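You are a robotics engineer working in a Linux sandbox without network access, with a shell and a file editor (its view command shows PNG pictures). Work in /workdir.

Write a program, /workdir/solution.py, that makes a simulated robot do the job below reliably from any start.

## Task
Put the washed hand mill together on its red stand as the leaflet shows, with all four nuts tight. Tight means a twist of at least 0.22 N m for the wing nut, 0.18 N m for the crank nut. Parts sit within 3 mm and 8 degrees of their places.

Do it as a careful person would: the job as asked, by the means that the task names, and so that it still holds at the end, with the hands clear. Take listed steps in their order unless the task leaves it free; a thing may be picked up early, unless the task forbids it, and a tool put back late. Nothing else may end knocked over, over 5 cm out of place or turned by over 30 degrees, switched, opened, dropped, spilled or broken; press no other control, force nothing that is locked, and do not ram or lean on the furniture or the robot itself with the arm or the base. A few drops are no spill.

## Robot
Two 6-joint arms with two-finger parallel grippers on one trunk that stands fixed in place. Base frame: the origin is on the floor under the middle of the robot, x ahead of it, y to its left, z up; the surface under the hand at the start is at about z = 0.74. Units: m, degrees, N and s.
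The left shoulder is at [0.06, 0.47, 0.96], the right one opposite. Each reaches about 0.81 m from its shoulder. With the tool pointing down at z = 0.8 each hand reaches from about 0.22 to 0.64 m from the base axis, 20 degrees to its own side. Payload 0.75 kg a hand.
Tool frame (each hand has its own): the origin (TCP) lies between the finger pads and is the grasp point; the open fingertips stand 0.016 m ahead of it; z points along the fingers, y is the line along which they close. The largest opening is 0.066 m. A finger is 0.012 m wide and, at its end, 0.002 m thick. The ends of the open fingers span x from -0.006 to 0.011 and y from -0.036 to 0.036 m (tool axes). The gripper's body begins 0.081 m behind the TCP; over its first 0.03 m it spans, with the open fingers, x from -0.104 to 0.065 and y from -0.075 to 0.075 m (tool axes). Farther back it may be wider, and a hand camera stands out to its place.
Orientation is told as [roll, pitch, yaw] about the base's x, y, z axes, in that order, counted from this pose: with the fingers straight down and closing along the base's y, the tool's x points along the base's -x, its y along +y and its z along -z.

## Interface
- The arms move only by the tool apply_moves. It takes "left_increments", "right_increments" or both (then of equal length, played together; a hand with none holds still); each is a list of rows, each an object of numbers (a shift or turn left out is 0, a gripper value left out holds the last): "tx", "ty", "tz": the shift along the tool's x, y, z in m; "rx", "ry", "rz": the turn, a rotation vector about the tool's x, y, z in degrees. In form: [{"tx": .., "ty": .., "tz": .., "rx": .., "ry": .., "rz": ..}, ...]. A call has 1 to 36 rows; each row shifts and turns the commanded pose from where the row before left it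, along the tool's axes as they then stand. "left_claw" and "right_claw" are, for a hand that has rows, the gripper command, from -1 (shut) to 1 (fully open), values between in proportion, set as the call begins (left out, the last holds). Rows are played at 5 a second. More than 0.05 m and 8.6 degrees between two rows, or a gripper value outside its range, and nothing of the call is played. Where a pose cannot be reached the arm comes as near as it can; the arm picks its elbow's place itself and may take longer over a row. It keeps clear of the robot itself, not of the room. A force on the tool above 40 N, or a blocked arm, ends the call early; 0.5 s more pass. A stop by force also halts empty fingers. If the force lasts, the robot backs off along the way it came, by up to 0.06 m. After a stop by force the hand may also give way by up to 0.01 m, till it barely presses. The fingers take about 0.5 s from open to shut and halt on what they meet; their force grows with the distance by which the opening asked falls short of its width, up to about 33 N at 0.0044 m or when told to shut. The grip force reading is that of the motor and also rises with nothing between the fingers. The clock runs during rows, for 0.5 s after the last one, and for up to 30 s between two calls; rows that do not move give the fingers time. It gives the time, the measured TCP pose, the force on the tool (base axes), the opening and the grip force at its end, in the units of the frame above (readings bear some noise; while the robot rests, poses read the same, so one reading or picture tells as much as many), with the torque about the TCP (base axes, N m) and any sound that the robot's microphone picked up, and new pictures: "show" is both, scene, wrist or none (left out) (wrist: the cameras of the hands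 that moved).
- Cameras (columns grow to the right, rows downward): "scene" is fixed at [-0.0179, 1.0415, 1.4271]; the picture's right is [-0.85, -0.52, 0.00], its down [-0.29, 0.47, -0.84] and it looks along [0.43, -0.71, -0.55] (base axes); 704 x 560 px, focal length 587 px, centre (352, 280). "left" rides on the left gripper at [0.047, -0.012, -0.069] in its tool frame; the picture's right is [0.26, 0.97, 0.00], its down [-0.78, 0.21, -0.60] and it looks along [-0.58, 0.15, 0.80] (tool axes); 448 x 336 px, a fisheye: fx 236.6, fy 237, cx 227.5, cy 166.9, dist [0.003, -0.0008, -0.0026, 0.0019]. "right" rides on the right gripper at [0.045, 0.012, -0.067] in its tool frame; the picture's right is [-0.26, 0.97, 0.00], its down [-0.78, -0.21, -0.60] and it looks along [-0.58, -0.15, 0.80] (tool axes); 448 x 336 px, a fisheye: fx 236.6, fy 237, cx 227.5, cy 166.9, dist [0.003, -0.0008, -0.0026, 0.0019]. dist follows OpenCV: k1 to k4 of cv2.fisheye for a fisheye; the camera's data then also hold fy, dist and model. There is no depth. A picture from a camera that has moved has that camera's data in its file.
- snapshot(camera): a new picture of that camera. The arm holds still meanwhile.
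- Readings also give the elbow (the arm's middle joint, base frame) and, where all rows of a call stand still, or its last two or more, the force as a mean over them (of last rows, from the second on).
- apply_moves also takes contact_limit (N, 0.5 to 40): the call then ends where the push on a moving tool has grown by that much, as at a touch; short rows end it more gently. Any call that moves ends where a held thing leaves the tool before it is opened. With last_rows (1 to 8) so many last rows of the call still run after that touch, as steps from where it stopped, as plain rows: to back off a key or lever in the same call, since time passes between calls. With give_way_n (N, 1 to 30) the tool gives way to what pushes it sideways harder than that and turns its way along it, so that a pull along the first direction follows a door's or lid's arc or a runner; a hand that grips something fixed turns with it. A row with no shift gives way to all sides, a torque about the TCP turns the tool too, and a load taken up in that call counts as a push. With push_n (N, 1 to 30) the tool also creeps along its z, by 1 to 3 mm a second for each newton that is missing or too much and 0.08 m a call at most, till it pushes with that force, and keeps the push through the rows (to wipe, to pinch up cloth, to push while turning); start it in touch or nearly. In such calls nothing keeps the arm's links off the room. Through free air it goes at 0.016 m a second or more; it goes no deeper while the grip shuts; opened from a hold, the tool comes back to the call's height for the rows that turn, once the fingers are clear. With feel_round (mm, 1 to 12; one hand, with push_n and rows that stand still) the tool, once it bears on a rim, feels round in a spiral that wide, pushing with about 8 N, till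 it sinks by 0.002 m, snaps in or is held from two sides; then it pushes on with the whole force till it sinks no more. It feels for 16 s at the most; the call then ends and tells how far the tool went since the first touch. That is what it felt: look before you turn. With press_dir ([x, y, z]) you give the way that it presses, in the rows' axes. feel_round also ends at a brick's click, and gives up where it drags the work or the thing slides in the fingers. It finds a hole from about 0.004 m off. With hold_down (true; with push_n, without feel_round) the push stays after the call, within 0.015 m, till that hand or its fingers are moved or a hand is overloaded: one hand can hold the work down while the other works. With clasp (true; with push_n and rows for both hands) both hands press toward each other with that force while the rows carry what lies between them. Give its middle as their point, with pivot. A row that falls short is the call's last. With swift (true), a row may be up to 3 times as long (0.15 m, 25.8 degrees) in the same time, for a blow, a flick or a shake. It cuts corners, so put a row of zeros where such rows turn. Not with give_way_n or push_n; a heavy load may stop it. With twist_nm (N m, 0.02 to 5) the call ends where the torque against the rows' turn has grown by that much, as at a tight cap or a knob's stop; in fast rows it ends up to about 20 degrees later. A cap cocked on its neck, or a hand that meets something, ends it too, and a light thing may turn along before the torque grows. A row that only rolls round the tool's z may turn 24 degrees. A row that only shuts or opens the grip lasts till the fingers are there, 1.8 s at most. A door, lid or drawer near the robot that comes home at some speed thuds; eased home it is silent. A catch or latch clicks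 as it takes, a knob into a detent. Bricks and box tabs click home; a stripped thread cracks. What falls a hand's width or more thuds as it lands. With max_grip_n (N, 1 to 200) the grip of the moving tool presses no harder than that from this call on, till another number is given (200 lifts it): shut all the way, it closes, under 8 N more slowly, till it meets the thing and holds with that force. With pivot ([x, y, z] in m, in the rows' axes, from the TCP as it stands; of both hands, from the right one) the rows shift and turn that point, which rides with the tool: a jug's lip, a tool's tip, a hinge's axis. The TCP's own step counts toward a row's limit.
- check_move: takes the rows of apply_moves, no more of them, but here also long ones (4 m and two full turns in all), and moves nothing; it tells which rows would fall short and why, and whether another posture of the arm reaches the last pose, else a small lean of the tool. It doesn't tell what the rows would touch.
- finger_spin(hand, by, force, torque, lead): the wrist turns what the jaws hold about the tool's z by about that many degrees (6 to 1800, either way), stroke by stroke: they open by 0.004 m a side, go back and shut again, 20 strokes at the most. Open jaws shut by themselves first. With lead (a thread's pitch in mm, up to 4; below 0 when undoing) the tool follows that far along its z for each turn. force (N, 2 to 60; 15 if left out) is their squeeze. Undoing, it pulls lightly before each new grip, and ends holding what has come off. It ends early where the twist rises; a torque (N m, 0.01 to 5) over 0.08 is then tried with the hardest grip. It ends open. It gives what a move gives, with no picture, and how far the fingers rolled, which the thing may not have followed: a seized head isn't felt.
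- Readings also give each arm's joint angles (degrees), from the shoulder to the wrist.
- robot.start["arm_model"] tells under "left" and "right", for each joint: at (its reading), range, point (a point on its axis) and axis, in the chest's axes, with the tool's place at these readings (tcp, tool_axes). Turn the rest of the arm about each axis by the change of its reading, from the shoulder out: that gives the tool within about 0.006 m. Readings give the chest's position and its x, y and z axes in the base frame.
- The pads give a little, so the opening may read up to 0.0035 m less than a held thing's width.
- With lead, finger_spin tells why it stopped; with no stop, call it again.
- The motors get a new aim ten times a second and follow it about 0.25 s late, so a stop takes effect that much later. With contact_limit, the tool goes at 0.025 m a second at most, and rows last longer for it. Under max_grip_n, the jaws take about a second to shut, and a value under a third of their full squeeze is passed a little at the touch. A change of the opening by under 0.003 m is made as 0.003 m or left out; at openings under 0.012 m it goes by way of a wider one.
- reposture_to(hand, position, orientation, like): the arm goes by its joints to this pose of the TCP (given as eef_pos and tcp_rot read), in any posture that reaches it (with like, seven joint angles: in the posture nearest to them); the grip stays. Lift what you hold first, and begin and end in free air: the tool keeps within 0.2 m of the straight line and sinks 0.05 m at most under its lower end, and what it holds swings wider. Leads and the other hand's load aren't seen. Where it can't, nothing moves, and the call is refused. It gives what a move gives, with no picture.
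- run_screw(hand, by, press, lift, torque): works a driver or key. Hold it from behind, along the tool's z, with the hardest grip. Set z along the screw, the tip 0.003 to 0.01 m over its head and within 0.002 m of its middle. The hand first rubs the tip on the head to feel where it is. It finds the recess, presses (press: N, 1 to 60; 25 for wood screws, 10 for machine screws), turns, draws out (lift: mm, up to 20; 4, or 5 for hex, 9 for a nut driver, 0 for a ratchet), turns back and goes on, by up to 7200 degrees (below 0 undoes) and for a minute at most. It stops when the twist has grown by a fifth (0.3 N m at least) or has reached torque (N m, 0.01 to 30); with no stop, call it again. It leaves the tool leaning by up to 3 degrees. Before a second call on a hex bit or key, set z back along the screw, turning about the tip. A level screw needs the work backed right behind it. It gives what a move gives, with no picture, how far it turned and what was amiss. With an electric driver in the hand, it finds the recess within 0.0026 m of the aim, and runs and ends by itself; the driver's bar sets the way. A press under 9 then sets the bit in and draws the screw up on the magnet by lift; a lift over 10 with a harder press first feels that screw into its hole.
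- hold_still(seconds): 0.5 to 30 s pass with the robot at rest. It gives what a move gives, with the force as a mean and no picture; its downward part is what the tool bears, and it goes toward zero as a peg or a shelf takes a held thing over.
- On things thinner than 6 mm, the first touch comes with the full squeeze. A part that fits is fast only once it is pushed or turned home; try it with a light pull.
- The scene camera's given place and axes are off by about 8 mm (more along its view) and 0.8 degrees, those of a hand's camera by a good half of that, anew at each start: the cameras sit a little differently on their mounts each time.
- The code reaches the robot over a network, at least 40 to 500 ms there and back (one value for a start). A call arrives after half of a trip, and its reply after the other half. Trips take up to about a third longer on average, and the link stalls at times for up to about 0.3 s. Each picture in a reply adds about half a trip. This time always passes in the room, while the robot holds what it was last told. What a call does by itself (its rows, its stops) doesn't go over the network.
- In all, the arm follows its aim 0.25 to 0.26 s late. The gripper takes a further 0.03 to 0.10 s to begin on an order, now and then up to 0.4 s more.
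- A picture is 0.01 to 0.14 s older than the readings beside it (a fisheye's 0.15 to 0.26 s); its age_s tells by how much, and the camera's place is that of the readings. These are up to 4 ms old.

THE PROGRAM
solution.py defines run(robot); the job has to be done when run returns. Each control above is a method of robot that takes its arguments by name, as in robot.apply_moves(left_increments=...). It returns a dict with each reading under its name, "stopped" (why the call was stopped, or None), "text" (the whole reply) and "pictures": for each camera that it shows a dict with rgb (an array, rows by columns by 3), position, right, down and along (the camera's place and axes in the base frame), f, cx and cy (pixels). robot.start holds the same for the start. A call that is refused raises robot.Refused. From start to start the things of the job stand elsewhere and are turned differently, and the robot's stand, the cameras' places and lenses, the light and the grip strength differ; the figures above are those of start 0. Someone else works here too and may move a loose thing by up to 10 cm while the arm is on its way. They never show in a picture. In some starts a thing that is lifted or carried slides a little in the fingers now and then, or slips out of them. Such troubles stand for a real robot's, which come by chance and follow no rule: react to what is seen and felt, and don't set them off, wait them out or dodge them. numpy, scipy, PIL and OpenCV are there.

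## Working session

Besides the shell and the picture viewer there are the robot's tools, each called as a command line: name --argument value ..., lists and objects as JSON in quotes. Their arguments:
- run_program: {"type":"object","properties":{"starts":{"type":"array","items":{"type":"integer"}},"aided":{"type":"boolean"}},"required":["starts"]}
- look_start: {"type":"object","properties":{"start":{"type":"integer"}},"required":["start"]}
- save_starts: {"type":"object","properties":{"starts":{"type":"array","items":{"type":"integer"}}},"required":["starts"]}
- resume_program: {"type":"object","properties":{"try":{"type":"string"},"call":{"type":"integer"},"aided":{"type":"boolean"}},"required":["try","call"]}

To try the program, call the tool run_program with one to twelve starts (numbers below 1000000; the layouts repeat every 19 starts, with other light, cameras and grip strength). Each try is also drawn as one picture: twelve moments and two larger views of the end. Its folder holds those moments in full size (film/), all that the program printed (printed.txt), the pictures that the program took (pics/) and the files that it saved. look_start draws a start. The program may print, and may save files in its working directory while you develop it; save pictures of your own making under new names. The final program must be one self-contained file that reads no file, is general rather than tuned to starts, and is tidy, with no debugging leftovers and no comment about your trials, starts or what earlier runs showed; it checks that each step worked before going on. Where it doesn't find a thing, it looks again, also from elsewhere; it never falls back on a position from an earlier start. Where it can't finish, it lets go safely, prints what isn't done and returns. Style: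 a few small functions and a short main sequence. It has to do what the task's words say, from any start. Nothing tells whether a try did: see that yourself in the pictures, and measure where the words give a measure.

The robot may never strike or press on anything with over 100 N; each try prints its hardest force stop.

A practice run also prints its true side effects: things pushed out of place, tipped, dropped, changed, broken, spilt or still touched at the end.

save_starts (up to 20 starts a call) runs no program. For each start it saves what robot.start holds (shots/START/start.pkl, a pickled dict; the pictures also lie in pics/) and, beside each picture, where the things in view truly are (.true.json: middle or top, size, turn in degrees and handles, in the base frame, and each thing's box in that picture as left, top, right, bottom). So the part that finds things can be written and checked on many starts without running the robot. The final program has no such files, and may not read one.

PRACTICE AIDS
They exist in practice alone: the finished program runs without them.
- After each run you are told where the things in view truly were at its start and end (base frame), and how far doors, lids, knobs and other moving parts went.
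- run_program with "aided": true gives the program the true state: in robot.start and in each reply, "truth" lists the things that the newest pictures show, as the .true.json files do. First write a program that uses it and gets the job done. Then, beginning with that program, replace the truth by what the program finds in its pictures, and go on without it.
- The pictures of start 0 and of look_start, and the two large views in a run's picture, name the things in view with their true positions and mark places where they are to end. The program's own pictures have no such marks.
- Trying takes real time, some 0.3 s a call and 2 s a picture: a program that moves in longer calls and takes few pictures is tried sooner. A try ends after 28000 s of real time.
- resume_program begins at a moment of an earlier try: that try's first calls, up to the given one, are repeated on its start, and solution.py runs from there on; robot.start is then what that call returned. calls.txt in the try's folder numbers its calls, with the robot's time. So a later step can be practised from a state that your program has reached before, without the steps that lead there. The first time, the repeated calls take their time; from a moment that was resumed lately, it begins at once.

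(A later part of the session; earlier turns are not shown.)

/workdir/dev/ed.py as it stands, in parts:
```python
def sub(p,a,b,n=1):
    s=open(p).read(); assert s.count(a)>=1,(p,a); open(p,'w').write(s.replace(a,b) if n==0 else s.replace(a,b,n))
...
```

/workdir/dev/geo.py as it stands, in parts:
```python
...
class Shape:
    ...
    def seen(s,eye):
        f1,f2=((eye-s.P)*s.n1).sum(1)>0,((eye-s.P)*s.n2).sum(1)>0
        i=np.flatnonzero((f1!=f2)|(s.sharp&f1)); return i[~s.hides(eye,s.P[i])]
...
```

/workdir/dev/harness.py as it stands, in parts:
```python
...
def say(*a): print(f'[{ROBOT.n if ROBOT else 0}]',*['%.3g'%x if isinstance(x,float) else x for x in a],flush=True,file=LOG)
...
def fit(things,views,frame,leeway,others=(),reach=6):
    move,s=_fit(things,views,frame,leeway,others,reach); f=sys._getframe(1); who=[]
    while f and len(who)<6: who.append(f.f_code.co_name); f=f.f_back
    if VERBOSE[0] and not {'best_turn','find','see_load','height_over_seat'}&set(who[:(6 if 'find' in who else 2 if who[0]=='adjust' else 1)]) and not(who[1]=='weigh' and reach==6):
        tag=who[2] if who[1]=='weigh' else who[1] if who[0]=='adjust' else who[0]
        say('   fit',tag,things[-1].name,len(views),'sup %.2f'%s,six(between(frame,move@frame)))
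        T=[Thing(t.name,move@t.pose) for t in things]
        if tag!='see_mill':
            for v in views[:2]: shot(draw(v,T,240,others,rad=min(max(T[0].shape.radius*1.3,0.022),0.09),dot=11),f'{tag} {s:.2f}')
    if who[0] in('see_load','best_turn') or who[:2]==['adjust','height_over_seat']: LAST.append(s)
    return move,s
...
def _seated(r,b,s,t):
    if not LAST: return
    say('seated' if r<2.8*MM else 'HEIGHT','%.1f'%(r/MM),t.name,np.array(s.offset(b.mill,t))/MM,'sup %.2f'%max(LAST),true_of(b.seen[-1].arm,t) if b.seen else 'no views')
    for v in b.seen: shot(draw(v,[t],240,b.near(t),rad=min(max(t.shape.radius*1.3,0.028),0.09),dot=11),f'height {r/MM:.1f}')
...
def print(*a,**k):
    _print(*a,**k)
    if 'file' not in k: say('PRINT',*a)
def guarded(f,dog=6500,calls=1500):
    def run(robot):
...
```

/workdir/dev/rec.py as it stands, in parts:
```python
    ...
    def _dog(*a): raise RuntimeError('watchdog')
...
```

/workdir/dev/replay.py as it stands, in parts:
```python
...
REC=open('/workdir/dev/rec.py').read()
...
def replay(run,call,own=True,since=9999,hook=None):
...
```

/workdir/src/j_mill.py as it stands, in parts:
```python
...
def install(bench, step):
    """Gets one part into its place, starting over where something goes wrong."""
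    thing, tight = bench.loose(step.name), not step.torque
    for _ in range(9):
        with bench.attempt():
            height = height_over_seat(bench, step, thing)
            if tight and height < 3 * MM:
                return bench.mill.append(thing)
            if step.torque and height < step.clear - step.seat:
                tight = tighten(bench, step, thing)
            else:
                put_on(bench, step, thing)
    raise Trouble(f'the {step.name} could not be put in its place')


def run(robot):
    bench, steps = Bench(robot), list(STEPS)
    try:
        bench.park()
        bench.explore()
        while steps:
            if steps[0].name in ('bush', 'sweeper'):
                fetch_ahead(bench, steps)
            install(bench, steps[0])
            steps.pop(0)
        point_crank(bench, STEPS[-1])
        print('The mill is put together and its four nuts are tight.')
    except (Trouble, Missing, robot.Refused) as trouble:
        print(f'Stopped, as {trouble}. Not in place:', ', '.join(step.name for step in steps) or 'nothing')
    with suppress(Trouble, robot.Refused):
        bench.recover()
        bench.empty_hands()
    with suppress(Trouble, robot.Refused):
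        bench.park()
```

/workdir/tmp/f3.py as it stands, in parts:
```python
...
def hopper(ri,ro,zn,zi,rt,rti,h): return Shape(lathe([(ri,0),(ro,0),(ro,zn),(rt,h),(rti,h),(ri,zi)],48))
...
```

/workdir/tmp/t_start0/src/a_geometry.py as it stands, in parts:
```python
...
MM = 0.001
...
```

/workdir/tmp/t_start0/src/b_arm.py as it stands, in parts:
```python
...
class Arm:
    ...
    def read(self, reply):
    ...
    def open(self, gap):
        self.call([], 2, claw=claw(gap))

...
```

```bash
cd /workdir && cat dev/trace.py dev/rec.py dev/replay.py dev/slips.py dev/sol_dev.py dev/brief.sh dev/build.py dev/ed.py; cat tmp/h4.py tmp/r3.py
```

```text
# tracing by monkeypatch; needs say()
import functools
def wrap_fn(owner,name,before=None,after=None):
    g=globals(); f=g[name] if owner is None else getattr(owner,name)
    @functools.wraps(f)
    def w(*a,**k):
        if before: before(*a,**k)
        try: r=f(*a,**k)
        except (Trouble,Missing) as e:
            if not getattr(e,'told',0): e.told=1; say('!!',name,type(e).__name__,e)
            raise
        if after: after(r,*a,**k)
        return r
    if owner is None: g[name]=w
    else: setattr(owner,name,w)
def where(t): return '(%.0f,%.0f,%.0f l%.0f)'%(*((t.centre-TABLE*UP)/MM),lean(t.pose)/DEG)
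def plan_text(p,t):
    if not np.isfinite(p.cost): return 'inf'
    return '%s%.1f g%d t%.0f/%.0f'%(p.arm.side[0].upper(),p.cost,all_grips(t.name).index(p.grip),slant(t.pose@p.hold)/DEG,slant(p.goal@p.hold)/DEG)
wrap_fn(None,'install',lambda b,s:say('== install',s.name,s.post if s.post is not None else ''))
wrap_fn(None,'ferry',lambda b,t,p,r:say('ferry',t.name,where(t),plan_text(p,t),'->',where(Thing(t.name,r))))
wrap_fn(None,'make_ready',None,lambda p,b,s,t:say('ready',t.name,where(t),plan_text(p,t),'slide %.0f'%((p.goal[2,3]-s.axis(b.mill,s.seat)[2,3])/MM)))
wrap_fn(None,'wrench_posture',None,lambda r,*a:say('wrench',r[0].side,'tilt %.0f'%(lean(r[1])/DEG)))
for n in('put_on','enter','tighten','meet_nut','point_crank','height_over_seat','route'): wrap_fn(None,n)
for n in('take','set_down','locate','search','withdraw'): wrap_fn(Bench,n)
for n in('glide','call'): wrap_fn(Arm,n)
wrap_fn(None,'turning_range',None,lambda r,*a:say('range %.0f'%((r[0]-r[-1])/DEG)))
# development helpers: loads the modules, logs replies, watchdog
sys_=__import__("sys"); sys_.path.insert(0,"/workdir/dev")
import glob,pickle,signal,time,sys,os
def load_src(g,upto='z'):
    for f in sorted(glob.glob('/workdir/src/*.py')):
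        if os.path.basename(f)[0]<=upto: exec(compile(open(f).read(),f,'exec'),g)
def watchdog(sec):
    def _dog(*a): raise RuntimeError('watchdog')
    signal.signal(signal.SIGALRM,_dog); signal.alarm(sec)
class Rec:
    def __init__(s,robot,name='log.pkl'):
        s.robot=robot; s.start=robot.start; s.Refused=robot.Refused; s.f=open(name,'wb'); s.n=0; s.note(('start',{},robot.start)); s.truth=robot.start.get('truth')
    def note(s,x):
        if s.f.tell()>35e6: s.part=s.__dict__.get('part',0)+1; s.f=open('log.pkl%02d'%s.part,'wb')
        pickle.dump(x,s.f); s.f.flush()
    def __getattr__(s,n):
        def f(**k):
            if s.n>=s.__dict__.get('most',9999): raise RuntimeError('too many calls')
            r=getattr(s.robot,n)(**k); s.n+=1; s.note((n,k,dict(r))); s.last=r
            return r
        return f
def readlog(path):
    out=[]
    for name in sorted(glob.glob(path+'*')):
        f=open(name,'rb')
        try:
            while True: out.append(pickle.load(f))
        except EOFError: pass
    return out
class Fake:
    def __init__(s,start): s.start=start; s.Refused=ValueError
def rowvec(w): return np.array([w.get(a,0) for a in('tx','ty','tz')]+[w.get(a,0)*DEG for a in('rx','ry','rz')])
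def survey_of(path):
    L=readlog(path); rb=Fake(L[0][2]); arms={s:Arm(rb,s) for s in('left','right')}; views=[]
    for k,e in enumerate(L):
        if e[0]=='view': a=arms[e[1]]; a.read(L[k-1][2]); v=View(a); v.truth=L[k-1][2].get('truth'); views.append(v)
    return arms,views
def rundir(n): return glob.glob(f'/workdir/runs/00[89]_start{n}')[0]
def cal_of(n):
    arms,views=survey_of(rundir(n)+'/log.pkl'); E=pickle.load(open(rundir(n)+'/err.pkl','rb'))
    for s,a in arms.items(): a.error=E[s]; a.wood=wood_colour([v for v in views if v.arm is a])
    for v in views: v.pose=v.arm.camera(v.q,v.arm.error)
    return arms,views
from util import sheet,save,plots
NAMES={'flanged bush':'bush','mill shaft':'shaft','meal sweeper':'sweeper','round grinding plate':'round plate','feed auger':'auger','guard ring':'guard','three-eared grinding plate':'eared plate','brass spacer':'spacer','rubber buffer':'buffer','mill hopper':'hopper','mill crank':'crank','wing nut':'wing nut'}
def truth_of(views):
    T={}
    for v in views:
        for t in v.truth or []:
            n=NAMES.get(t['name'],t['name'])
            if not any(k[0]==n and norm(np.subtract(k[1],t['centre']))<0.004 for k in T): T[(n,tuple(t['centre']))]=t
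    return [(k[0],np.array(k[1]),t) for k,t in T.items()]
def draw(v,things,size=300,others=(),c=None,rad=None,dot=14):
    c=things[0].centre if c is None else c; rad=rad or things[0].shape.radius*1.25; u=v.project(c); s=size/(2*rad/norm(c-v.eye)*237)
    M=np.array([[s,0,size/2-u[0]*s],[0,s,size/2-u[1]*s]]); im=cv2.warpAffine(v.rgb,M,(size,size),flags=cv2.INTER_CUBIC)
    for k,t in enumerate(things):
        P=visible_edges([t],v,[o for o in [*things,*others] if o is not t])[0]
        for x in (v.project(P)-u)*s+size/2: cv2.circle(im,(int(x[0]*16),int(x[1]*16)),dot,[(0,255,255),(255,0,255),(0,255,0)][k%3],-1,cv2.LINE_AA,4)
    return im
def label(im,t): cv2.putText(im,str(t),(3,13),0,0.45,(0,0,0),3,cv2.LINE_AA); cv2.putText(im,str(t),(3,13),0,0.45,(255,255,255),1,cv2.LINE_AA); return im
# replay(run,call): reruns a logged try with its own sources up to a call; returns globals, bench, frames' locals, log
import sys,glob,os,re,pickle,numpy as np
sys.path.insert(0,'/workdir/dev')
REC=open('/workdir/dev/rec.py').read()
class Stop(BaseException): pass
def replay(run,call,own=True,since=9999,hook=None):
    d=f'/workdir/runs/{run}'; g={}; exec(REC,g)
    for f in sorted(glob.glob((d if own else '/workdir')+'/src/*.py')): exec(compile(open(f).read(),f,'exec'),g)
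    L=g['readlog'](d+'/log.pkl'); cks=sorted(int(re.findall(r'ck_(\d+)',f)[0]) for f in glob.glob(d+'/ck_*.pkl'))
    first=int(re.match(r'\[(\d+)',open(d+'/say.txt').readline()).group(1)); base=0 if 'cal' in open(d+'/say.txt').readline() else first
    ck=max(c for c in cks if c<=min(call,max(since,cks[0])) and pickle.load(open(f'{d}/ck_{c}.pkl','rb'))['tag']!='tighten')
    st=pickle.load(open(f'{d}/ck_{ck}.pkl','rb'))
    class R:
        Refused=ZeroDivisionError; n=ck
        start={**L[ck-base][2],'pictures':pickle.load(open('/workdir/shots/0/start.pkl','rb'))['pictures']}
        def apply_moves(s,**k):
            if s.n>=call: s.pending=k; raise Stop
            s.n+=1; e=L[s.n-base]
            if [len(v) for kk,v in k.items() if 'incr' in kk]!=[len(v) for kk,v in e[1].items() if 'incr' in kk]: print('DIVERGED at',s.n)
            return e[2]
    r=R(); b=g['Bench'](r); b.things=[g['Thing'](*t) for t in st['things']]; b.mill=[b.things[i] for i in st['mill']]; b.keep_off=st['keep_off']; b.ground=st['ground']; b.table=st.get('table')
    for a,x in zip(b.arms,st['arms']): a.__dict__.update(x)
    if hook: hook(g,r,b)
    frames={}; g['print']=lambda *a,**k:None
    try:
        if call>ck:
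            steps=g['STEPS'][len(b.mill)-1:]
            if st['tag']=='point': g['point_crank'](b,g['STEPS'][-1])
            for k,s in enumerate(steps):
                if k and s.name=='sweeper': g['fetch_ahead'](b,steps[k:])
                g['install'](b,s)
    except Stop:
        tb=sys.exc_info()[2]
        while tb: frames[tb.tb_frame.f_code.co_name]=tb.tb_frame.f_locals; tb=tb.tb_next
    del g['print']
    return g,b,frames,[None]*base+L
np.set_printoptions(precision=1,suppress=True,linewidth=200)
# emulated slip-outs (the fingers open for a moment while carrying) to practise the recovery; SLIPS = [(name, nth carry)]
_call=Arm.call; CARRIES={}; RNG=np.random.default_rng(START)
def call(self,orders,*a,**k):
    f=sys._getframe(2)
    if self.load and f.f_code.co_name=='move' and len(orders)>3:
        n=CARRIES[self.load.name]=CARRIES.get(self.load.name,0)+1
        if (self.load.name,n) in SLIPS:
            r=int(RNG.integers(2,min(len(orders),18))); _call(self,orders[:r]); S=carry(self.tool()@inv(self.hold),self.load.shape.skin)
            say('DROP',self.load.name,'row',r,'of',len(orders),'fall %.0f'%((S[:,2].min()-TABLE)/MM),S.mean(0)[:2]/MM)
            _call(self,[],3,claw=claw(max(self.gap+8*MM,14*MM))); _call(self,[],3,claw=-1); raise Trouble('the held thing left the tool (forced)')
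    return _call(self,orders,*a,**k)
Arm.call=call
exec(open('/workdir/dev/harness.py').read())
run=guarded(run)
#!/bin/bash
# short log of runs
for d in "$@"; do echo; echo -n "##### $d"
grep -v "^\[[0-9]*\]    \|^ \|^$\|\] recover\|\] cal \|found 21\|end rss" $d/say.txt | sed 's/; the commanded pose.*//; s/Trouble the //; s/arm was stopped (stopped in row \([0-9]*\) ([a-z]* hand): the/r\1/; s/torque grew by the amount asked/TW/' | cut -c1-110 | awk '/\] peck/{printf "p";next} /\] nut /{printf " n%s",$3;next} /\] twist /{printf " t%s",$3;next} /\] == /{printf " |%s%s",$1,substr($0,index($0,"==")+11,3);next}
/\] ready/{printf " %s%s ",$(NF-4),$(NF-2);next} /\] ferry/{printf " f(%s %s%s%s)",substr($3,1,3),$(NF-5),$(NF-4),$(NF-3);next} /\] seated/{next} /\] range/{printf "r%s ",$3;next} /\] wrench/{printf " w%s%s",substr($3,1,1),$5;next} /PRINT Starting/{next} / TW$/{printf " TW";next} {printf "\n    %s ",$0}'; done; echo
import glob
s=''.join(open(f).read() for f in sorted(glob.glob('/workdir/src/*.py'))); open('/workdir/solution.py','w').write(s); print(s.count('\n'),'lines')
def sub(p,a,b,n=1):
    s=open(p).read(); assert s.count(a)>=1,(p,a); open(p,'w').write(s.replace(a,b) if n==0 else s.replace(a,b,n))
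def cut(p,a,b,new):
    s=open(p).read(); i=s.index(a); j=s.index(b,i) if b else len(s); open(p,'w').write(s[:i]+new+s[j:])
A,B,C,D,E,F,G,H,I,J=sorted(__import__('glob').glob('/workdir/src/*.py'))[:10]
exec(open('/workdir/dev/harness.py').read())
src=open('/workdir/dev/mock.py').read(); exec(src[src.index('class Mock'):src.index('_lead=lead')])
_am=Mock.apply_moves
def am(s,**k):
    r=_am(s,**k)
    for h in s.P:
        p=dict(r['pictures'][h]); T=s.A[h].shoulder@chain((q:=unchain(s.P[h]))-lead(q-lead(q)))@s.A[h].mount; p.update(position=T[:3,3],right=T[:3,0],down=T[:3,1],along=T[:3,2]); r['pictures']={**r['pictures'],h:p}
    return r
Mock.apply_moves=am; _lead=lead; lead=lambda q,side=0:_lead(q)
def explore(b):
    F,b.keep_off=pickle.load(open('/workdir/tmp/found0.pkl','rb')); b.things=[Thing(*f) for f in F]; b.mill=b.things[:1]; b.ground=hull(height_map(b.things)); b.table=b.ground
    for a in b.arms: a.wood=np.zeros(3)
Bench.explore=explore
_f0=_fit
def _fit(*a): _f0(*a); return np.eye(4),0.7
colour_share=lambda *a:1
def shut(a,g): a.call([],3,claw=claw(g.width)); return True
Arm.shut=shut; _t=Arm.twist; Arm.twist=lambda a:_t(a)+1
_ft=feel_tight; feel_tight=lambda *a:_ft(*a) or True
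SLIPS=[('bush',1)]; exec(open('/workdir/dev/slips.py').read())
def shut(a,g):
    lost=a.load and a.gap<0.001
    a.call([],3,claw=-1 if lost else claw(g.width)); return not lost
Arm.shut=shut
_m=Bench.measure; cnt=[0]
def measure(b,t):
    cnt[0]+=1; return _m(b,t) and cnt[0]!=2
Bench.measure=measure
guarded(run,240)(Mock(0))
exec(open('dev/replay.py').read())
def hook(g,r,b):
    s,t=g['sightings'],g['tumbled']
    def S(*a):
        x=s(*a); print(r.n,'sightings',len(a[0]),[(p*1000).astype(int).tolist() for p in x],flush=True); return x
    def T(name,views,point,*a):
        m,th=t(name,views,point,*a); print(r.n,' tumbled',len(views),(point*1000).astype(int),'%.2f'%m,(th.centre*1000).astype(int),'dist',[round(float(np.linalg.norm(v.eye-point)),2) for v in views],'col %.2f'%g['colour_share'](th,views,[]),flush=True); return m,th
    g['sightings'],g['tumbled']=S,T
g,b,fr,L=replay(sys.argv[1],int(sys.argv[2]),since=int(sys.argv[3]),hook=hook)
```

```bash
cd /workdir && cat src/g_find.py
```

```text
# ---------------------------------------------------------------- finding things

SURE, LIKELY = 0.58, 0.4
REVERSIBLE = ('spacer', 'buffer', 'auger', 'guard')
PLAINNESS = {'block': 0.01, 'shaft': 0.01, 'stand': 0.1}
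CELL, CORNER, CELLS = 2 * MM, np.array([0.1, -0.85]), (420, 950)
X, Y = np.indices(CELLS) * CELL + CORNER[:, None, None]


def cells(points):
    """The map cells that points lie over."""
    return tuple(np.clip(((points[..., i] - CORNER[i]) / CELL + 0.5).astype(int), 0, CELLS[i] - 1) for i in (0, 1))


def disc(radius):
    return cv2.getStructuringElement(cv2.MORPH_ELLIPSE, (2 * radius + 1,) * 2)


def height_map(things):
    heights = np.zeros(CELLS, np.float32)
    for thing in things:
        skin = thing.skin
        np.maximum.at(heights, cells(skin), (skin[:, 2] - TABLE).astype(np.float32))
    return heights


def hull(mask):
    points = cv2.convexHull(np.argwhere(mask)[:, ::-1].astype(np.int32))
    return cv2.fillConvexPoly(np.zeros(CELLS, np.uint8), points, 1) > 0


def clearance(free):
    """Each cell's distance from the nearest one that is not free."""
    return cv2.distanceTransform(free.astype(np.uint8), cv2.DIST_L2, 5) * CELL


def mosaic(views, level):
    """The mean colour that the views see at each cell, at a height over the table."""
    total = np.zeros(CELLS + (4,), np.float32)
    for view in views:
        window = tuple(slice(max(c - 170, 0), min(c + 170, n)) for c, n in zip(cells(view.eye), CELLS))
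        points = np.dstack([X[window], Y[window], np.full(X[window].shape, TABLE + level)])
        colour = view.sample(view.colours, view.project(points))
        weight = (colour[..., 3] > 0.99) * (view.eye[2] - TABLE) ** 3 / norm(points - view.eye, axis=2) ** 5
        total[window] += colour * weight[..., None]
    return np.where(total[..., 3:] > 0.01, total[..., :3] / (total[..., 3:] + 1e-9), np.float32(9))


def likeness(colours, name):
    """From 0 for the table's colour or any other to 1 for that of the named thing."""
    scale = np.array([0.06, 0.08, 0.45], np.float32)
    colours, own = colours / scale, np.array(COLOURS[name], np.float32) / scale
    share = np.clip(colours @ own / (own @ own), 0, 1.5)
    stray = norm(colours - share[..., None] * own, axis=-1) / (1 + 0.1 * norm(own))
    return np.minimum(share, 1) * np.exp(-0.5 * stray ** 2)


def resting_poses(shape):
    """The ways in which a shape can lie on the table, rolled about its x axis; upright comes first."""
    poses = turn(np.arange(0, 360, 2) * DEG, 0) @ shift(*-shape.centre)
    depth = -(poses[:, 2, :3] @ shape.skin[::3].T).min(1) - poses[:, 2, 3]
    stable = [k for k in range(91) if depth[k] <= np.roll(depth, 8 - k)[:17].min()]
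    return [shift(z=TABLE + depth[k]) @ poses[k] for k in [0, *(k for k in stable if k > 10)]]


def stencil(shape, pose):
    """Weights for the cells round a thing, positive on its lower faces and negative beside it, and their height."""
    reach = int(shape.radius / CELL) + 6
    top, skin = np.zeros((2 * reach + 1,) * 2, np.float32), carry(pose, shape.skin)
    np.maximum.at(top, tuple(np.round(skin[:, :2].T / CELL).astype(int) + reach), skin[:, 2] - TABLE + 1e-5)
    level = 0.75 * np.percentile(top[top > 0], 10)
    own, body = (top > 0) & (top < level + 24 * MM), (top > 0).astype(np.uint8)
    beside = cv2.dilate(body, disc(4)) > cv2.dilate(body, disc(1))
    return (own / own.sum() - 1.1 * beside / beside.sum()).astype(np.float32), level


def nearest_views(views, point, count=6):
    views = [view for view in views if view.shows(point[None], view.fingers)[0]]
    return sorted(views, key=lambda view: norm(view.eye - point))[:count]


def leaflet_heights(views, things):
    """The heights of the leaflet, which leans back from its foot behind the stand."""
    colours, x, y = mosaic(views, 0), X - things[0].pose[0, 3], Y - things[0].pose[1, 3]
    paper = (colours[..., 1] < -0.14) & (colours[..., 2] > -0.5) & (x > 0.12) & (abs(y) < 0.5) & (height_map(things) == 0)
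    paper = cv2.morphologyEx(paper.astype(np.uint8), cv2.MORPH_OPEN, disc(2))
    outlines, foot = cv2.findContours(paper, cv2.RETR_EXTERNAL, cv2.CHAIN_APPROX_SIMPLE)[0], np.zeros(CELLS, np.uint8)
    outlines = [outline for outline in outlines if cv2.arcLength(outline, True) * CELL > 0.3]
    if outlines:
        cv2.fillConvexPoly(foot, cv2.convexHull(np.vstack(outlines)), 1)
    behind = np.maximum.accumulate(cv2.dilate(foot, np.ones((5, 31), np.uint8)), 0)
    return np.minimum(np.cumsum(behind, 0) * CELL * 1.8, 0.28).astype(np.float32)


def table_top(views):
    """The cells that the table covers."""
    bare = cv2.morphologyEx(wooden(mosaic(views, 0)), cv2.MORPH_OPEN, disc(3))
    _, labels, sizes, _ = cv2.connectedComponentsWithStats(bare)
    return hull(labels == 1 + sizes[1:, cv2.CC_STAT_AREA].argmax())


def colour_share(thing, views, others):
    """How much of what the views show of a thing has its colour."""
    skin, shares = thing.skin[::len(thing.shape.skin) // 300], []
    for view in views:
        shown = skin[view.shows(skin, [*view.fingers, thing, *others])]
        if len(shown):
            shares += list(likeness(view.sample(view.colours, view.project(shown))[:, :3], thing.name))
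    return np.mean(shares) if shares else 0.0


def weigh(thing, views, others, heights):
    """Fits a thing that may be some millimetres off, and tells how well the pictures then bear it out.
    It may tilt only where it lies on its side or over something else."""
    adjust(thing, views, spread(4, 4, 2, 0.1, 0.1, 10), others)
    loose = lean(thing.pose) % np.pi > 10 * DEG or heights[cells(thing.skin)].any()
    tilt = min(1.2 * MM / thing.shape.radius ** 2, 4) if loose else 0.02
    support = adjust(thing, views, spread(2, 2, 2, tilt, tilt, 5), others, 3)
    return support * min(colour_share(thing, views, others) / PLAINNESS.get(thing.name, 0.25), 1)


def best_fit(thing, views, others, motions, leeway, enough=1):
    """Fits a thing from several motions in its own frame, until one is borne out well enough, and keeps the best."""
    best = (-1, thing.pose)
    for pose in thing.pose @ np.array(motions):
        move, support = fit([Thing(thing.name, pose)], views, pose, leeway, others, 4)
        best = max(best, (support, move @ pose), key=itemgetter(0))
        if support > enough:
            break
    support, thing.pose = best
    return support


def best_turn(thing, views, others, degrees, leeway=spread(1, 1, 0.3, 0.1, 0.1, 6)):
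    """Turns a thing about its own axis to whichever of these angles the pictures bear out best."""
    return best_fit(thing, views, others, turn(np.radians(degrees)), leeway)


def best_apart(found):
    """Things with their merits, best first, without those that stand in the place of a better one."""
    found = sorted(found, key=lambda entry: -entry[0])
    return [(merit, thing) for k, (merit, thing) in enumerate(found)
            if all(norm(thing.centre - better.centre) > 14 * MM for _, better in found[:k])]


class Search:
    """Looks for things in a set of views: first by their colour as seen from above, then by their edges."""

    def __init__(self, views, area):
        self.views, self.area, self.mosaics = views, area, {}

    def hints(self, name, rest, free):
        """Likely poses of a thing that lies in this way, with their scores."""
        shape = SHAPES[name]
        level = round(stencil(shape, rest)[1] / (7 * MM))
        if level not in self.mosaics:
            self.mosaics[level] = mosaic(self.views, level * 7 * MM)
        like = likeness(self.mosaics[level], name) * free
        period = PERIODS.get(name, 1) if abs(rest[2, 2]) > 0.99 else 360
        best, yaws = np.zeros(CELLS, np.float32), np.zeros(CELLS)
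        for yaw in np.arange(0, period * DEG, min(15 * DEG, 8 * MM / shape.radius)):
            score = cv2.filter2D(like, -1, stencil(shape, turn(yaw) @ rest)[0], borderType=cv2.BORDER_CONSTANT)
            yaws[score > best] = yaw
            best = np.maximum(best, score)
        peaks = map(tuple, np.argwhere((best == cv2.dilate(best, disc(5))) & (best > 0.06)))
        return [(best[c], shift(*(CORNER + np.array(c) * CELL)) @ turn(yaws[c]) @ rest) for c in peaks]

    def trials(self, name, pose, others, heights):
        """The thing fitted from a hint: as it is, turned where its colour hides its turn, and perched on something."""
        thing = Thing(name, pose)
        views = nearest_views(self.views, thing.centre)
        others = [other for other in others if norm(other.centre - thing.centre) < 0.25]
        if name == 'stand':
            weigh(thing, views, others, heights)
            best_turn(thing, views[:3], others, range(0, 120, 10))
            best_turn(thing, views, others, (0, 120, 240))
        if name == 'auger':
            adjust(thing, views, spread(4, 4, 2, 0.1, 0.1, 10), others)
            best_turn(thing, views, others, (0, 20, 40))
        second = pose @ shift(x=54 * MM) @ turn(np.pi) if name == 'block' else shift(z=8 * MM) @ pose
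        for thing in (thing, Thing(name, second)):
            merit = weigh(thing, views, others, heights)
            yield merit * np.mean(thing.skin[:, 2] - TABLE > heights[cells(thing.skin)] - 3 * MM) ** 2, thing

    def find(self, name, count, others, fallen=False):
        """Up to `count` things of one name that are not among the others, with their merits."""
        alike = [other for other in others if likeness(np.array(COLOURS[other.name]), name) > 0.4]
        heights = height_map(others)
        free = self.area & (heights < 12 * MM) & (cv2.dilate(height_map(alike), disc(2)) == 0)
        rests = resting_poses(SHAPES[name])
        rests = rests[:len(rests) - (name in REVERSIBLE)] if fallen else rests[name == 'wing nut':][:1]
        hints = sorted((hint for rest in rests for hint in self.hints(name, rest, free)), key=lambda hint: -hint[0])
        found = []
        for _, pose in hints[:count + 30]:
            for merit, thing in self.trials(name, pose, others, heights):
                found.append((merit, thing))
                if merit > SURE:
                    break
            found = best_apart(found)
            if sum(merit > SURE for merit, _ in found) >= count and not fallen:
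                break
        return [(merit, thing) for merit, thing in found[:count] if merit > LIKELY]


# ---------------------------------------------------------------- finding a thing that has fallen

SIGHT = 0.5


def unlike(thing, name):
    """Which points on a thing differ in colour from the named one. The stand has a steel floor and steel studs."""
    x, y, z = thing.shape.skin.T / MM
    steel = (thing.name == 'stand') & ((z > 62) | (z > 49) & (np.hypot(x, y) < 52))
    return likeness(np.where(steel[:, None], STEEL, COLOURS[thing.name]), name) < 0.4


def evidence(views, name, others, keep_off):
    """A function that tells how much points look like the named thing, by colour or by edges that nothing
    explains, in those of the views where no known thing hides them or looks alike behind them."""
    def at(points):
        like, depth = np.moveaxis([view.sample(m, view.project(points)) for view, m in zip(views, maps)], -1, 0)
        away = np.array([norm(points - view.eye, axis=-1) for view in views])
        weight = (depth > away) * np.minimum(0.28 / away, 1) ** 2
        return (like * weight).sum(0) / (weight.sum(0) + 0.6)

    leaflet = np.dstack([X, Y, TABLE + keep_off / 2])[(keep_off > 10 * MM) & (keep_off < 0.28)]
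    skins, maps = [(leaflet, False), *((other.skin, unlike(other, name)) for other in others)], []
    for view in views:
        depth = SIGHT * view.colours[..., 3]
        for skin, plain in skins:
            shown = view.shows(skin)
            reach = norm(skin - view.eye, axis=1) * plain
            np.minimum.at(depth, tuple(view.project(skin[shown]).astype(int).T[::-1]), reach[shown])
        edges = np.clip(norm(np.dstack(view.gradients), axis=2) / 250 - 0.6, 0, 1)
        edges = cv2.morphologyEx(edges * (cv2.erode(depth, disc(5)) == SIGHT), cv2.MORPH_CLOSE, disc(5))
        like = 0.7 * likeness(view.colours[..., :3], name) + 0.3 * edges
        maps.append(np.dstack([like, cv2.erode(depth, disc(2))]).astype(np.float32))
    return at


def sighting(views, name, others, keep_off, area):
    """The place, on the table or on the known things, that looks most like the named thing."""
    at, ground = evidence(views, name, others, keep_off), np.dstack([X, Y, TABLE + height_map(others)])[::2, ::2]
    layers = np.array([at(ground + rise * MM * UP) for rise in (4, 12, 20, 28)]) * area[::2, ::2]
    score = cv2.GaussianBlur(layers.max(0) ** 2, (0, 0), min(SHAPES[name].radius / (8 * MM), 4))
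    i, j = np.unravel_index(np.argmax((score + 1) * area[::2, ::2]), score.shape)
    return ground[i, j] + (4 + 8 * layers[:, i, j].argmax()) * MM * UP


def likely_poses(shape, at, point):
    """Poses near a point that climb from many orientations to the best evidence, each with whether it may tilt:
    first from the ways in which the shape rests on the table, then from any."""
    random = np.random.default_rng(0)
    skin = random.choice(shape.skin, 80) - shape.centre
    resting = np.concatenate([turn(np.arange(0, 360, 20) * DEG) @ rest for rest in resting_poses(shape)])
    groups = [(turns, 0, 6) for turns in resting[:, :3, :3].reshape(-1, 18, 3, 3)]
    for turns, loose, count in [*groups, (Rotation.random(150, random_state=0).as_matrix(), 1, 20)]:
        centres, each = np.tile(point, (len(turns), 1)), np.arange(len(turns))
        for size in np.geomspace(1, 0.06, 30):
            steps = size * random.normal(size=(2, 10, len(turns), 3)) * (np.arange(10) > 0)[:, None, None]
            centres = point + np.clip(centres - point + 0.4 * shape.radius * steps[0], -shape.radius, shape.radius)
            spins = Rotation.from_rotvec(0.2 * steps[1].reshape(-1, 3) * (loose, loose, 1))
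            turns = spins.as_matrix().reshape(10, -1, 3, 3) @ turns
            points = skin @ turns.swapaxes(2, 3) + centres[:, :, None]
            sunk = TABLE - points[..., 2].min(2, keepdims=True)
            lift = (np.maximum(sunk, 0) if loose else sunk) * UP
            scores = at(points + lift[:, :, None]).mean(2)
            centres, turns = (centres + lift)[scores.argmax(0), each], turns[scores.argmax(0), each]
        scores = scores.max(0)
        for _ in range(count):
            k = scores.argmax()
            yield motion(np.r_[centres[k], Rotation.from_matrix(turns[k]).as_rotvec()]) @ shift(*-shape.centre), loose
            scores -= norm(centres - centres[k], axis=1) / shape.radius + norm(turns - turns[k], axis=(1, 2)) < 0.5


def tumbled(name, views, point, others, keep_off):
    """The best fit of a thing near a point, however it lies, and its merit."""
    others = [other for other in others if norm(other.centre - point) < other.shape.radius + 0.15]
    found, heights = [], height_map(others)
    for pose, loose in likely_poses(SHAPES[name], evidence(views, name, others, keep_off), point):
        thing, tilt = Thing(name, pose), 8 if loose else 0.01
        adjust(thing, views, spread(3, 3, 3, tilt, tilt, 8), others, 9)
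        found.append((weigh(thing, views, others, heights) - 0.03 * loose, thing))
    merit, thing = best_apart(found)[0]
    if name in REVERSIBLE and lean(thing.pose) > 90 * DEG:
        thing.pose = thing.pose @ shift(z=2 * thing.shape.centre[2]) @ turn(np.pi, 0)
    return merit, thing
```

```bash
cd /workdir && cat > tmp/e4.py <<'EOF'
exec(open('dev/ed.py').read())
p='dev/harness.py'
sub(p,"not {'best_turn','find','see_load','height_over_seat'}&set(who[:(6 if 'find' in who else 2 if who[0]=='adjust' else 1)]) and","not {'best_fit','find','tumbled'}&set(who) and who[0]!='see_load' and")
sub(p,"if who[0] in('see_load','best_turn') or who[:2]==['adjust','height_over_seat']","if who[0] in('see_load','best_fit')")
sub(p,"r<2.8*MM","r<3*MM")
EOF
python3 tmp/e4.py; export OMP_NUM_THREADS=1; (cd tmp/t_start0 && rm -rf * && timeout 400 python3 ../h4.py 2>&1 | tail -5; tail -3 say.txt) & (timeout 400 python3 dev/mock.py 9 2>&1 | tail -4); wait
```

```text
start 9: | bus R0.5 t8/8 d4 | sha R0.3 t8/8 d0 | swe R3.8 t40/40 d4 | rou R1.3 t24/24 d0 | aug R0.5 t16/16 d0 | gua L2.6 t24/24 d16 | spa R2.1 t24/24 d0 | spa R0.8 t16/16 d0 | spa R0.1 t8/8 d0 | ear L1.6 t24/24 d0 | buf R1.7 t16/16 d2 | buf R0.9 t16/16 d2 | buf R0.7 t16/16 d2 | win f(win L6.8 g1) R2.3 t24/24 d0 r25 wr20 | win f(win L8.0 g2) f(win L5.1 g1) R0.9 t16/16 d0 r55 wl0 | win f(win R7.2 g1) f(win R4.4 g1) R0.5 t8/8 d0 r305 wr0 | hop L0.8 t22/22 d0 | cra R0.5 t16/16 d0 | cra R0.5 t16/16 d0 r135 wr8 wr8 The mill is put together and its four nuts are tight.
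    calls 840 pics 275 rows 7412 184s rss 171
Starting over, as the held thing left the tool (forced).
The mill is put together and its four nuts are tight.
[689] recover [None, None]
[691]    glide withdraw [0.0 0.0 18.0] miss [-0.0 0.0 0.0] 0.0deg F [1.9 -0.3 0.4]
[693] end rss 237 wall 189 cpu 188
```

```bash
cd /workdir && cat > tmp/r5.py <<'EOF'
exec(open('dev/replay.py').read())
import time
new={}; exec(REC,new); new['load_src'](new)
def hook(g,r,b):
    old=g['height_over_seat']; cu=g['Bench'].close_up; seen=[]
    def close_up(b,*a):
        seen[:]=cu(b,*a); return list(seen)
    g['Bench'].close_up=close_up
    def H(b,s,t):
        before=[x.pose for x in b.things]; seen.clear()
        h=old(b,s,t); after=[x.pose for x in b.things]
        if seen:
            for x,p in zip(b.things,before): x.pose=p
            b.close_up=lambda *a:list(seen); sup=[]; bf=new['best_fit']
            new['best_fit']=lambda *a:(sup.append(bf(*a)),sup[-1])[1]; t0=time.time()
            h2=new['height_over_seat'](b,new['STEPS'][g['STEPS'].index(s)],t); new['best_fit']=bf; del b.close_up
            print(r.n,t.name,'old %.1f new %.1f'%(h*1e3,h2*1e3),' '.join('%.2f'%x for x in sup),'%.0fs'%(time.time()-t0),flush=True)
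            for x,p in zip(b.things,after): x.pose=p
        return h
    g['height_over_seat']=H
for a in sys.argv[1:]:
    run,call,since=a.split(':'); print(run); replay(run,int(call),since=int(since),hook=hook)
EOF
export OMP_NUM_THREADS=1; grep -h "==\|HEIGHT\|seated" runs/024_start161/say.txt | cut -c1-60 | tail -12; grep -h "==\|HEIGHT\|seated" runs/023_start140/say.txt | cut -c1-60| tail -14
```

```text
[581] HEIGHT 6.5 wing nut [0.5 6.5] sup 0.61 true-est [-0.6 
[653] seated 0.9 wing nut [0.3 0.9] sup 0.68 true-est [-0.8 
[667] seated 0.8 wing nut [0.3 0.8] sup 0.55 true-est [-0.1 
[680] seated 1.2 wing nut [0.4 1.2] sup 0.62 true-est [-0.1 
[695] seated 1.2 wing nut [0.4 1.2] sup 0.64 true-est [-0.2 
[695] == install wing nut 240
[825] HEIGHT 6.5 wing nut [0.4 6.5] sup 0.64 true-est [-3.0 
[890] seated 0.0 wing nut [0.4 0.0] sup 0.68 true-est [-2.3 
[890] == install hopper 
[915] seated 0.7 hopper [0.5 0.7] sup 0.72 true-est [-2.7 1.
[915] == install crank 
[941] HEIGHT inf crank [1.7 1.1] sup 0.30 true-est [-9.3 0.7
[524] == install wing nut 120
[567] HEIGHT 7.8 wing nut [0.3 7.8] sup 0.71 true-est [-7.1 
[632] seated 1.9 wing nut [0.1 1.9] sup 0.70 true-est [-7.2 
[632] == install wing nut 240
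[693] HEIGHT 8.8 wing nut [0.2 8.8] sup 0.71 true-est [-6.6 
[755] seated 2.1 wing nut [0.3 2.1] sup 0.73 true-est [-6.8 
[755] == install hopper 
[778] seated 0.6 hopper [0.6 0.6] sup 0.71 true-est [-6.9 1.
[778] == install crank 
[810] seated 0.2 crank [2.2 0.2] sup 0.43 true-est [-3.7 0.2
[810] == install crank nut 
[871] HEIGHT 7.6 crank nut [0.7 7.6] sup 0.76 
[947] seated -3.6 crank nut [1.9 -3.6] sup 0.33 
[947] == point
```

```bash
cd /workdir && export OMP_NUM_THREADS=1; (timeout 550 python3 tmp/r5.py 024_start161:943:0 > tmp/o1.txt 2>&1 &  timeout 550 python3 tmp/r5.py 023_start140:949:0 > tmp/o2.txt 2>&1; wait); tail -32 tmp/o1.txt | cut -c1-100; tail -30 tmp/o2.txt | cut -c1-100
```

```text
024_start161
73 bush old 13.4 new 13.1 0.40 0.60 0s
95 bush old -0.2 new -0.2 0.72 0s
117 shaft old -0.7 new -0.7 0.57 0.57 0s
143 sweeper old 1.0 new 0.5 0.66 0s
175 round plate old 1.5 new 0.6 0.66 0s
200 auger old -0.2 new -1.2 0.59 0s
220 guard old 0.7 new 0.7 0.77 0s
241 spacer old 0.3 new 0.3 0.69 0s
264 spacer old 1.1 new 1.1 0.61 0s
287 spacer old 0.1 new 0.1 0.71 0s
315 eared plate old 0.7 new 0.7 0.61 0s
338 buffer old 0.9 new 0.9 0.62 0s
362 buffer old 0.7 new 0.7 0.64 0s
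384 buffer old -0.0 new -0.0 0.66 0s
443 wing nut old 8.1 new 7.5 0.60 0s
540 wing nut old 0.1 new 0.1 0.69 0s
581 wing nut old 6.5 new 5.7 0.61 1s
653 wing nut old 0.9 new 0.9 0.58 0s
667 wing nut old 0.8 new 1.1 0.61 0s
680 wing nut old 1.2 new 1.2 0.63 0s
695 wing nut old 1.2 new 1.2 0.65 0s
825 wing nut old 6.5 new 6.5 0.64 0s
890 wing nut old 0.0 new -0.0 0.69 0s
915 hopper old 0.7 new 0.7 0.72 0s
941 crank old inf new 1.7 0.62 0s
023_start140
Traceback (most recent call last):
  File "/workdir/tmp/r5.py", line 22, in <module>
    run,call,since=a.split(':'); print(run); replay(run,int(call),since=int(since),hook=hook)
                                             ~~~~~~^^^^^^^^^^^^^^^^^^^^^^^^^^^^^^^^^^^^^^^^^^
  File "<string>", line 23, in replay
  File "/workdir/tmp/r5.py", line 5, in hook
    old=g['height_over_seat']; cu=g['Bench'].close_up; seen=[]
                                  ^^^^^^^^^^^^^^^^^^^
AttributeError: type object 'Bench' has no attribute 'close_up'
```

```bash
cd /workdir && export OMP_NUM_THREADS=1; sed -e "s/cu=g\['Bench'\].close_up/cu=g['Bench'].peek/; s/g\['Bench'\].close_up=close_up/g['Bench'].peek=close_up/" tmp/r5.py > tmp/r6.py; ls runs | grep 023; (timeout 550 python3 tmp/r6.py 023_start140:949:500 > tmp/o1.txt 2>&1 &  timeout 550 python3 tmp/r6.py 024_start169:1500:0 > tmp/o2.txt 2>&1; wait); tail -12 tmp/o1.txt | cut -c1-100; tail -30 tmp/o2.txt | cut -c1-100
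```

```text
023_start133
023_start136
023_start137
023_start138
023_start139
023_start140
023_start142
023_start144
023_start147
023_start148
023_start150
023_start151
023_start140
460 wing nut old 7.2 new 7.4 0.52 0.64 1s
524 wing nut old 1.5 new 1.5 0.69 0s
567 wing nut old 7.8 new 6.8 0.63 1s
632 wing nut old 1.9 new 1.8 0.72 0s
693 wing nut old 8.8 new 8.6 0.70 1s
755 wing nut old 2.1 new 2.1 0.73 0s
778 hopper old 0.6 new 0.6 0.71 0s
810 crank old 0.2 new 1.9 0.61 0s
871 crank nut old 7.6 new 7.6 0.76 0s
947 crank nut old -3.6 new 2.3 0.70 0s
113 shaft old -0.5 new -0.4 0.57 0.59 0s
139 sweeper old 0.6 new 0.2 0.62 0s
164 round plate old 2.0 new 1.0 0.66 0s
188 auger old 0.5 new -0.4 0.66 0s
206 guard old 0.4 new 0.4 0.73 0s
228 spacer old 0.8 new 0.8 0.74 0s
250 spacer old 0.9 new 0.9 0.74 0s
270 spacer old 0.8 new 0.8 0.58 0s
296 eared plate old 0.3 new 0.3 0.60 0s
323 buffer old 0.7 new 0.7 0.65 0s
351 buffer old 0.6 new 0.6 0.65 0s
393 buffer old 0.1 new 0.1 0.65 0s
439 wing nut old 7.7 new 7.5 0.69 0s
520 wing nut old 0.2 new 0.2 0.67 0s
535 wing nut old 0.8 new 0.8 0.66 0s
549 wing nut old 0.7 new 0.7 0.68 0s
563 wing nut old 0.6 new 0.6 0.66 0s
576 wing nut old 0.6 new 0.6 0.68 0s
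592 wing nut old 0.7 new 0.6 0.65 0s
632 wing nut old 6.7 new 6.9 0.40 0.67 1s
702 wing nut old 0.8 new 0.7 0.68 0s
716 wing nut old 0.7 new 0.8 0.68 0s
730 wing nut old 0.7 new 0.7 0.70 0s
795 wing nut old 6.7 new 6.8 0.71 0s
865 wing nut old 0.5 new 0.5 0.67 0s
879 wing nut old 0.2 new 0.2 0.66 0s
902 hopper old 0.0 new -0.0 0.67 0s
952 crank old 1.2 new 1.0 0.65 0s
980 crank nut old 6.5 new 6.6 0.67 0s
1045 crank nut old 1.0 new 0.9 0.69 0s
```

```bash
cd /workdir && cat > tmp/e5.py <<'EOF'
exec(open('dev/ed.py').read())
sub(J,"if tight and height < 3 * MM:","if tight and height < 3.5 * MM:")
sub(J,"except (Trouble, Missing, robot.Refused) as trouble:","except Exception as trouble:")
p='dev/harness.py'
sub(p,"r<3*MM","r<3.5*MM")
sub(p,"    if 'file' not in k: say('PRINT',*a)","    if 'file' not in k: say('PRINT',*a)\n    if 'file' not in k and str(a[0]).startswith('Stopped'): say(traceback.format_exc())")
sub('dev/rec.py',"def _dog(*a): raise RuntimeError('watchdog')","def _dog(*a): signal.alarm(200); raise RuntimeError('watchdog')")
EOF
python3 tmp/e5.py; python3 dev/build.py; awk 'length>120{print FILENAME":"FNR": "length}' src/*.py; grep -n "while " src/*.py; cat src/a_geometry.py | head -40
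```

```text
2009 lines
src/c_view.py:168: 124
src/e_models.py:17: 123
src/e_models.py:27: 124
src/e_models.py:42: 124
src/g_find.py:87: 122
src/h_plan.py:129: 149
src/h_plan.py:217: 125
src/h_plan.py:238: 121
src/i_bench.py:34: 155
src/i_bench.py:89: 123
src/i_bench.py:97: 124
src/i_bench.py:115: 127
src/i_bench.py:223: 121
src/i_bench.py:236: 122
src/j_mill.py:120: 122
src/j_mill.py:146: 123
src/j_mill.py:237: 127
src/j_mill.py:261: 126
src/j_mill.py:278: 122
src/j_mill.py:280: 121
src/j_mill.py:365:        while not tight and arm.q[5] < end - 3 * DEG and len(twists) < 30:
src/j_mill.py:468:        while steps:
"""Assembles the hand mill on its stand.

The arms first calibrate themselves on the grain of the table. Every part is then found and measured by
fitting the edges of its model to the hand cameras' pictures: on the table, in the fingers and in its place.
Poses are 4 x 4 matrices in the base frame, in metres; the models are drawn in millimetres.
"""
import itertools
from collections import namedtuple
from contextlib import contextmanager, suppress
from functools import lru_cache
from operator import itemgetter

import cv2
import numpy as np
from numpy.linalg import inv, norm
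from scipy.spatial.transform import Rotation

TABLE = 0.74
MM = 0.001
DEG = np.pi / 180
UP = np.array([0.0, 0.0, 1.0])
cheapest = itemgetter(0)


class Trouble(Exception):
    """A step did not work as planned."""


class Blocked(Trouble):
    """A move was not begun because something is in its way."""


class Missing(Exception):
    """Something that the job needs cannot be found."""


# ---------------------------------------------------------------- poses

def shift(x=0.0, y=0.0, z=0.0):
    pose = np.eye(4)
```

run_program --starts '[171,172]'

```text
start 171: the program ran to its end; ended at 2524 s after 995 calls; force stops 0; side effects: none; picture: runs/025_start171/film.png
truly, at the start (base frame, m): flanged bush middle [0.313, -0.075, 0.754], turned -81.0 degrees; mill shaft middle [0.59, 0.077, 0.825], turned -90.0 degrees; meal sweeper middle [0.415, -0.16, 0.751], turned 9.0 degrees; round grinding plate middle [0.388, 0.375, 0.749], turned 65.0 degrees; feed auger middle [0.398, 0.078, 0.76], turned -66.0 degrees; guard ring middle [0.409, 0.538, 0.76], turned 42.0 degrees; three-eared grinding plate middle [0.588, 0.525, 0.749], turned 0.0 degrees; brass spacer middle [0.509, 0.406, 0.753], turned -47.0 degrees; rubber buffer middle [0.574, -0.127, 0.744], turned -158.0 degrees; brass spacer middle [0.393, -0.083, 0.753], turned -90.0 degrees; rubber buffer middle [0.53, -0.007, 0.744], turned -175.0 degrees; brass spacer middle [0.38, -0.243, 0.753], turned -43.0 degrees; rubber buffer middle [0.374, 0.008, 0.744], turned 26.0 degrees; mill hopper middle [0.645, 0.721, 0.775], turned -168.0 degrees; mill crank middle [0.681, -0.118, 0.77], turned -20.0 degrees; wing nut middle [0.525, 0.084, 0.749], turned -155.0 degrees
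truly, at the end (base frame, m): mill shaft middle [0.5, 0.259, 0.855], turned 32.0 degrees; meal sweeper middle [0.511, 0.259, 0.804], turned 94.0 degrees; round grinding plate middle [0.5, 0.259, 0.825], turned -147.0 degrees; feed auger middle [0.5, 0.259, 0.854], turned 92.0 degrees; guard ring middle [0.501, 0.26, 0.804], turned -91.0 degrees; three-eared grinding plate middle [0.491, 0.278, 0.835], turned 30.0 degrees; brass spacer middle [0.582, 0.26, 0.813], turned -46.0 degrees; rubber buffer middle [0.459, 0.189, 0.837], turned -150.0 degrees; brass spacer middle [0.459, 0.19, 0.813], turned -22.0 degrees; rubber buffer middle [0.458, 0.331, 0.837], turned -115.0 degrees; brass spacer middle [0.459, 0.33, 0.813], turned 15.0 degrees; rubber buffer middle [0.581, 0.26, 0.837], turned 99.0 degrees; mill hopper middle [0.501, 0.26, 0.868], turned 125.0 degrees; mill crank middle [0.499, 0.215, 0.942], turned -91.0 degrees; wing nut middle [0.459, 0.189, 0.853], turned -44.0 degrees; wing nut middle [0.582, 0.26, 0.853], turned 148.0 degrees
The mill is put together and its four nuts are tight.

start 172: the program ran to its end; ended at 3338 s after 1134 calls; force stops 0; side effects: none; picture: runs/025_start172/film.png
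truly, at the start (base frame, m): flanged bush middle [0.317, -0.114, 0.754], turned -69.0 degrees; mill shaft middle [0.54, 0.077, 0.825], turned -90.0 degrees; meal sweeper middle [0.637, 0.029, 0.751], turned 164.0 degrees; round grinding plate middle [0.308, 0.472, 0.749], turned -88.0 degrees; feed auger middle [0.492, -0.072, 0.76], turned -117.0 degrees; guard ring middle [0.324, 0.622, 0.76], turned 90.0 degrees; three-eared grinding plate middle [0.508, 0.518, 0.749], turned -50.0 degrees; brass spacer middle [0.296, 0.387, 0.753], turned 159.0 degrees; rubber buffer middle [0.283, 0.069, 0.744], turned 55.0 degrees; brass spacer middle [0.307, 0.205, 0.753], turned 47.0 degrees; rubber buffer middle [0.327, -0.212, 0.744], turned 140.0 degrees; brass spacer middle [0.399, 0.027, 0.753], turned 112.0 degrees; rubber buffer middle [0.4, 0.081, 0.744], turned -104.0 degrees; mill hopper middle [0.522, 0.746, 0.775], turned -103.0 degrees; mill crank middle [0.493, -0.241, 0.77], turned -13.0 degrees; wing nut middle [0.461, 0.112, 0.749], turned 53.0 degrees
truly, at the end (base frame, m): mill shaft middle [0.449, 0.26, 0.855], turned -92.0 degrees; round grinding plate middle [0.449, 0.26, 0.825], turned 29.0 degrees; guard ring middle [0.453, 0.261, 0.804], turned -89.0 degrees; three-eared grinding plate middle [0.471, 0.259, 0.835], turned -90.0 degrees; brass spacer middle [0.532, 0.26, 0.813], turned 128.0 degrees; rubber buffer middle [0.532, 0.26, 0.837], turned 87.0 degrees; brass spacer middle [0.41, 0.331, 0.813], turned -161.0 degrees; brass spacer middle [0.408, 0.189, 0.813], turned 50.0 degrees; rubber buffer middle [0.408, 0.331, 0.837], turned -75.0 degrees; mill hopper middle [0.45, 0.26, 0.868], turned -160.0 degrees; mill crank middle [0.452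, 0.24, 0.897], turned 96.0 degrees; wing nut middle [0.532, 0.26, 0.853], turned 145.0 degrees; wing nut middle [0.409, 0.331, 0.853], turned 152.0 degrees; crank nut middle [0.336, 0.093, 0.749], turned 4.0 degrees
Starting over, as the crank does not go into its place.
Starting over, as the crank has slipped from the fingers.
Stopped, as the crank is nowhere to be seen. Not in place: crank, crank nut
```

```bash
cd /workdir
ls runs/025_start172 runs/025_start172/film; ls runs/025_start172/pics | wc -l; ls runs/025_start172/pics | tail -3; sed -n '820,1134p' runs/025_start172/calls.txt | cut -c1-150 | awk 'NR%12==0'
```

```text
runs/025_start172:
calls.txt
film
film.png
pics
printed.txt
solution.py

runs/025_start172/film:
00_0s.png
01_58s.png
02_140s.png
03_306s.png
04_487s.png
05_772s.png
06_1061s.png
07_1313s.png
08_1621s.png
09_2218s.png
10_2730s.png
11_3338s.png
976
994_left.png
998_left.json
998_left.png
831 2189.9 s apply_moves
843 2213.4 s apply_moves
855 2242.1 s apply_moves
867 2271.1 s apply_moves
879 2287.9 s apply_moves
891 2304.9 s apply_moves
903 2321.7 s apply_moves
915 2338.8 s apply_moves
927 2355.9 s apply_moves
939 2372.8 s apply_moves
951 2390.8 s apply_moves
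963 2411.2 s apply_moves
975 2462.7 s apply_moves
987 2543.0 s apply_moves
999 2604.1 s apply_moves
1011 2635.2 s apply_moves
1023 2671.4 s apply_moves
1035 2739.7 s apply_moves
1047 2840.7 s apply_moves
1059 2950.6 s apply_moves
1071 2990.1 s apply_moves
1083 3021.7 s apply_moves
1095 3061.3 s apply_moves
1107 3146.3 s apply_moves
1119 3236.1 s apply_moves
1131 3328.0 s apply_moves
```

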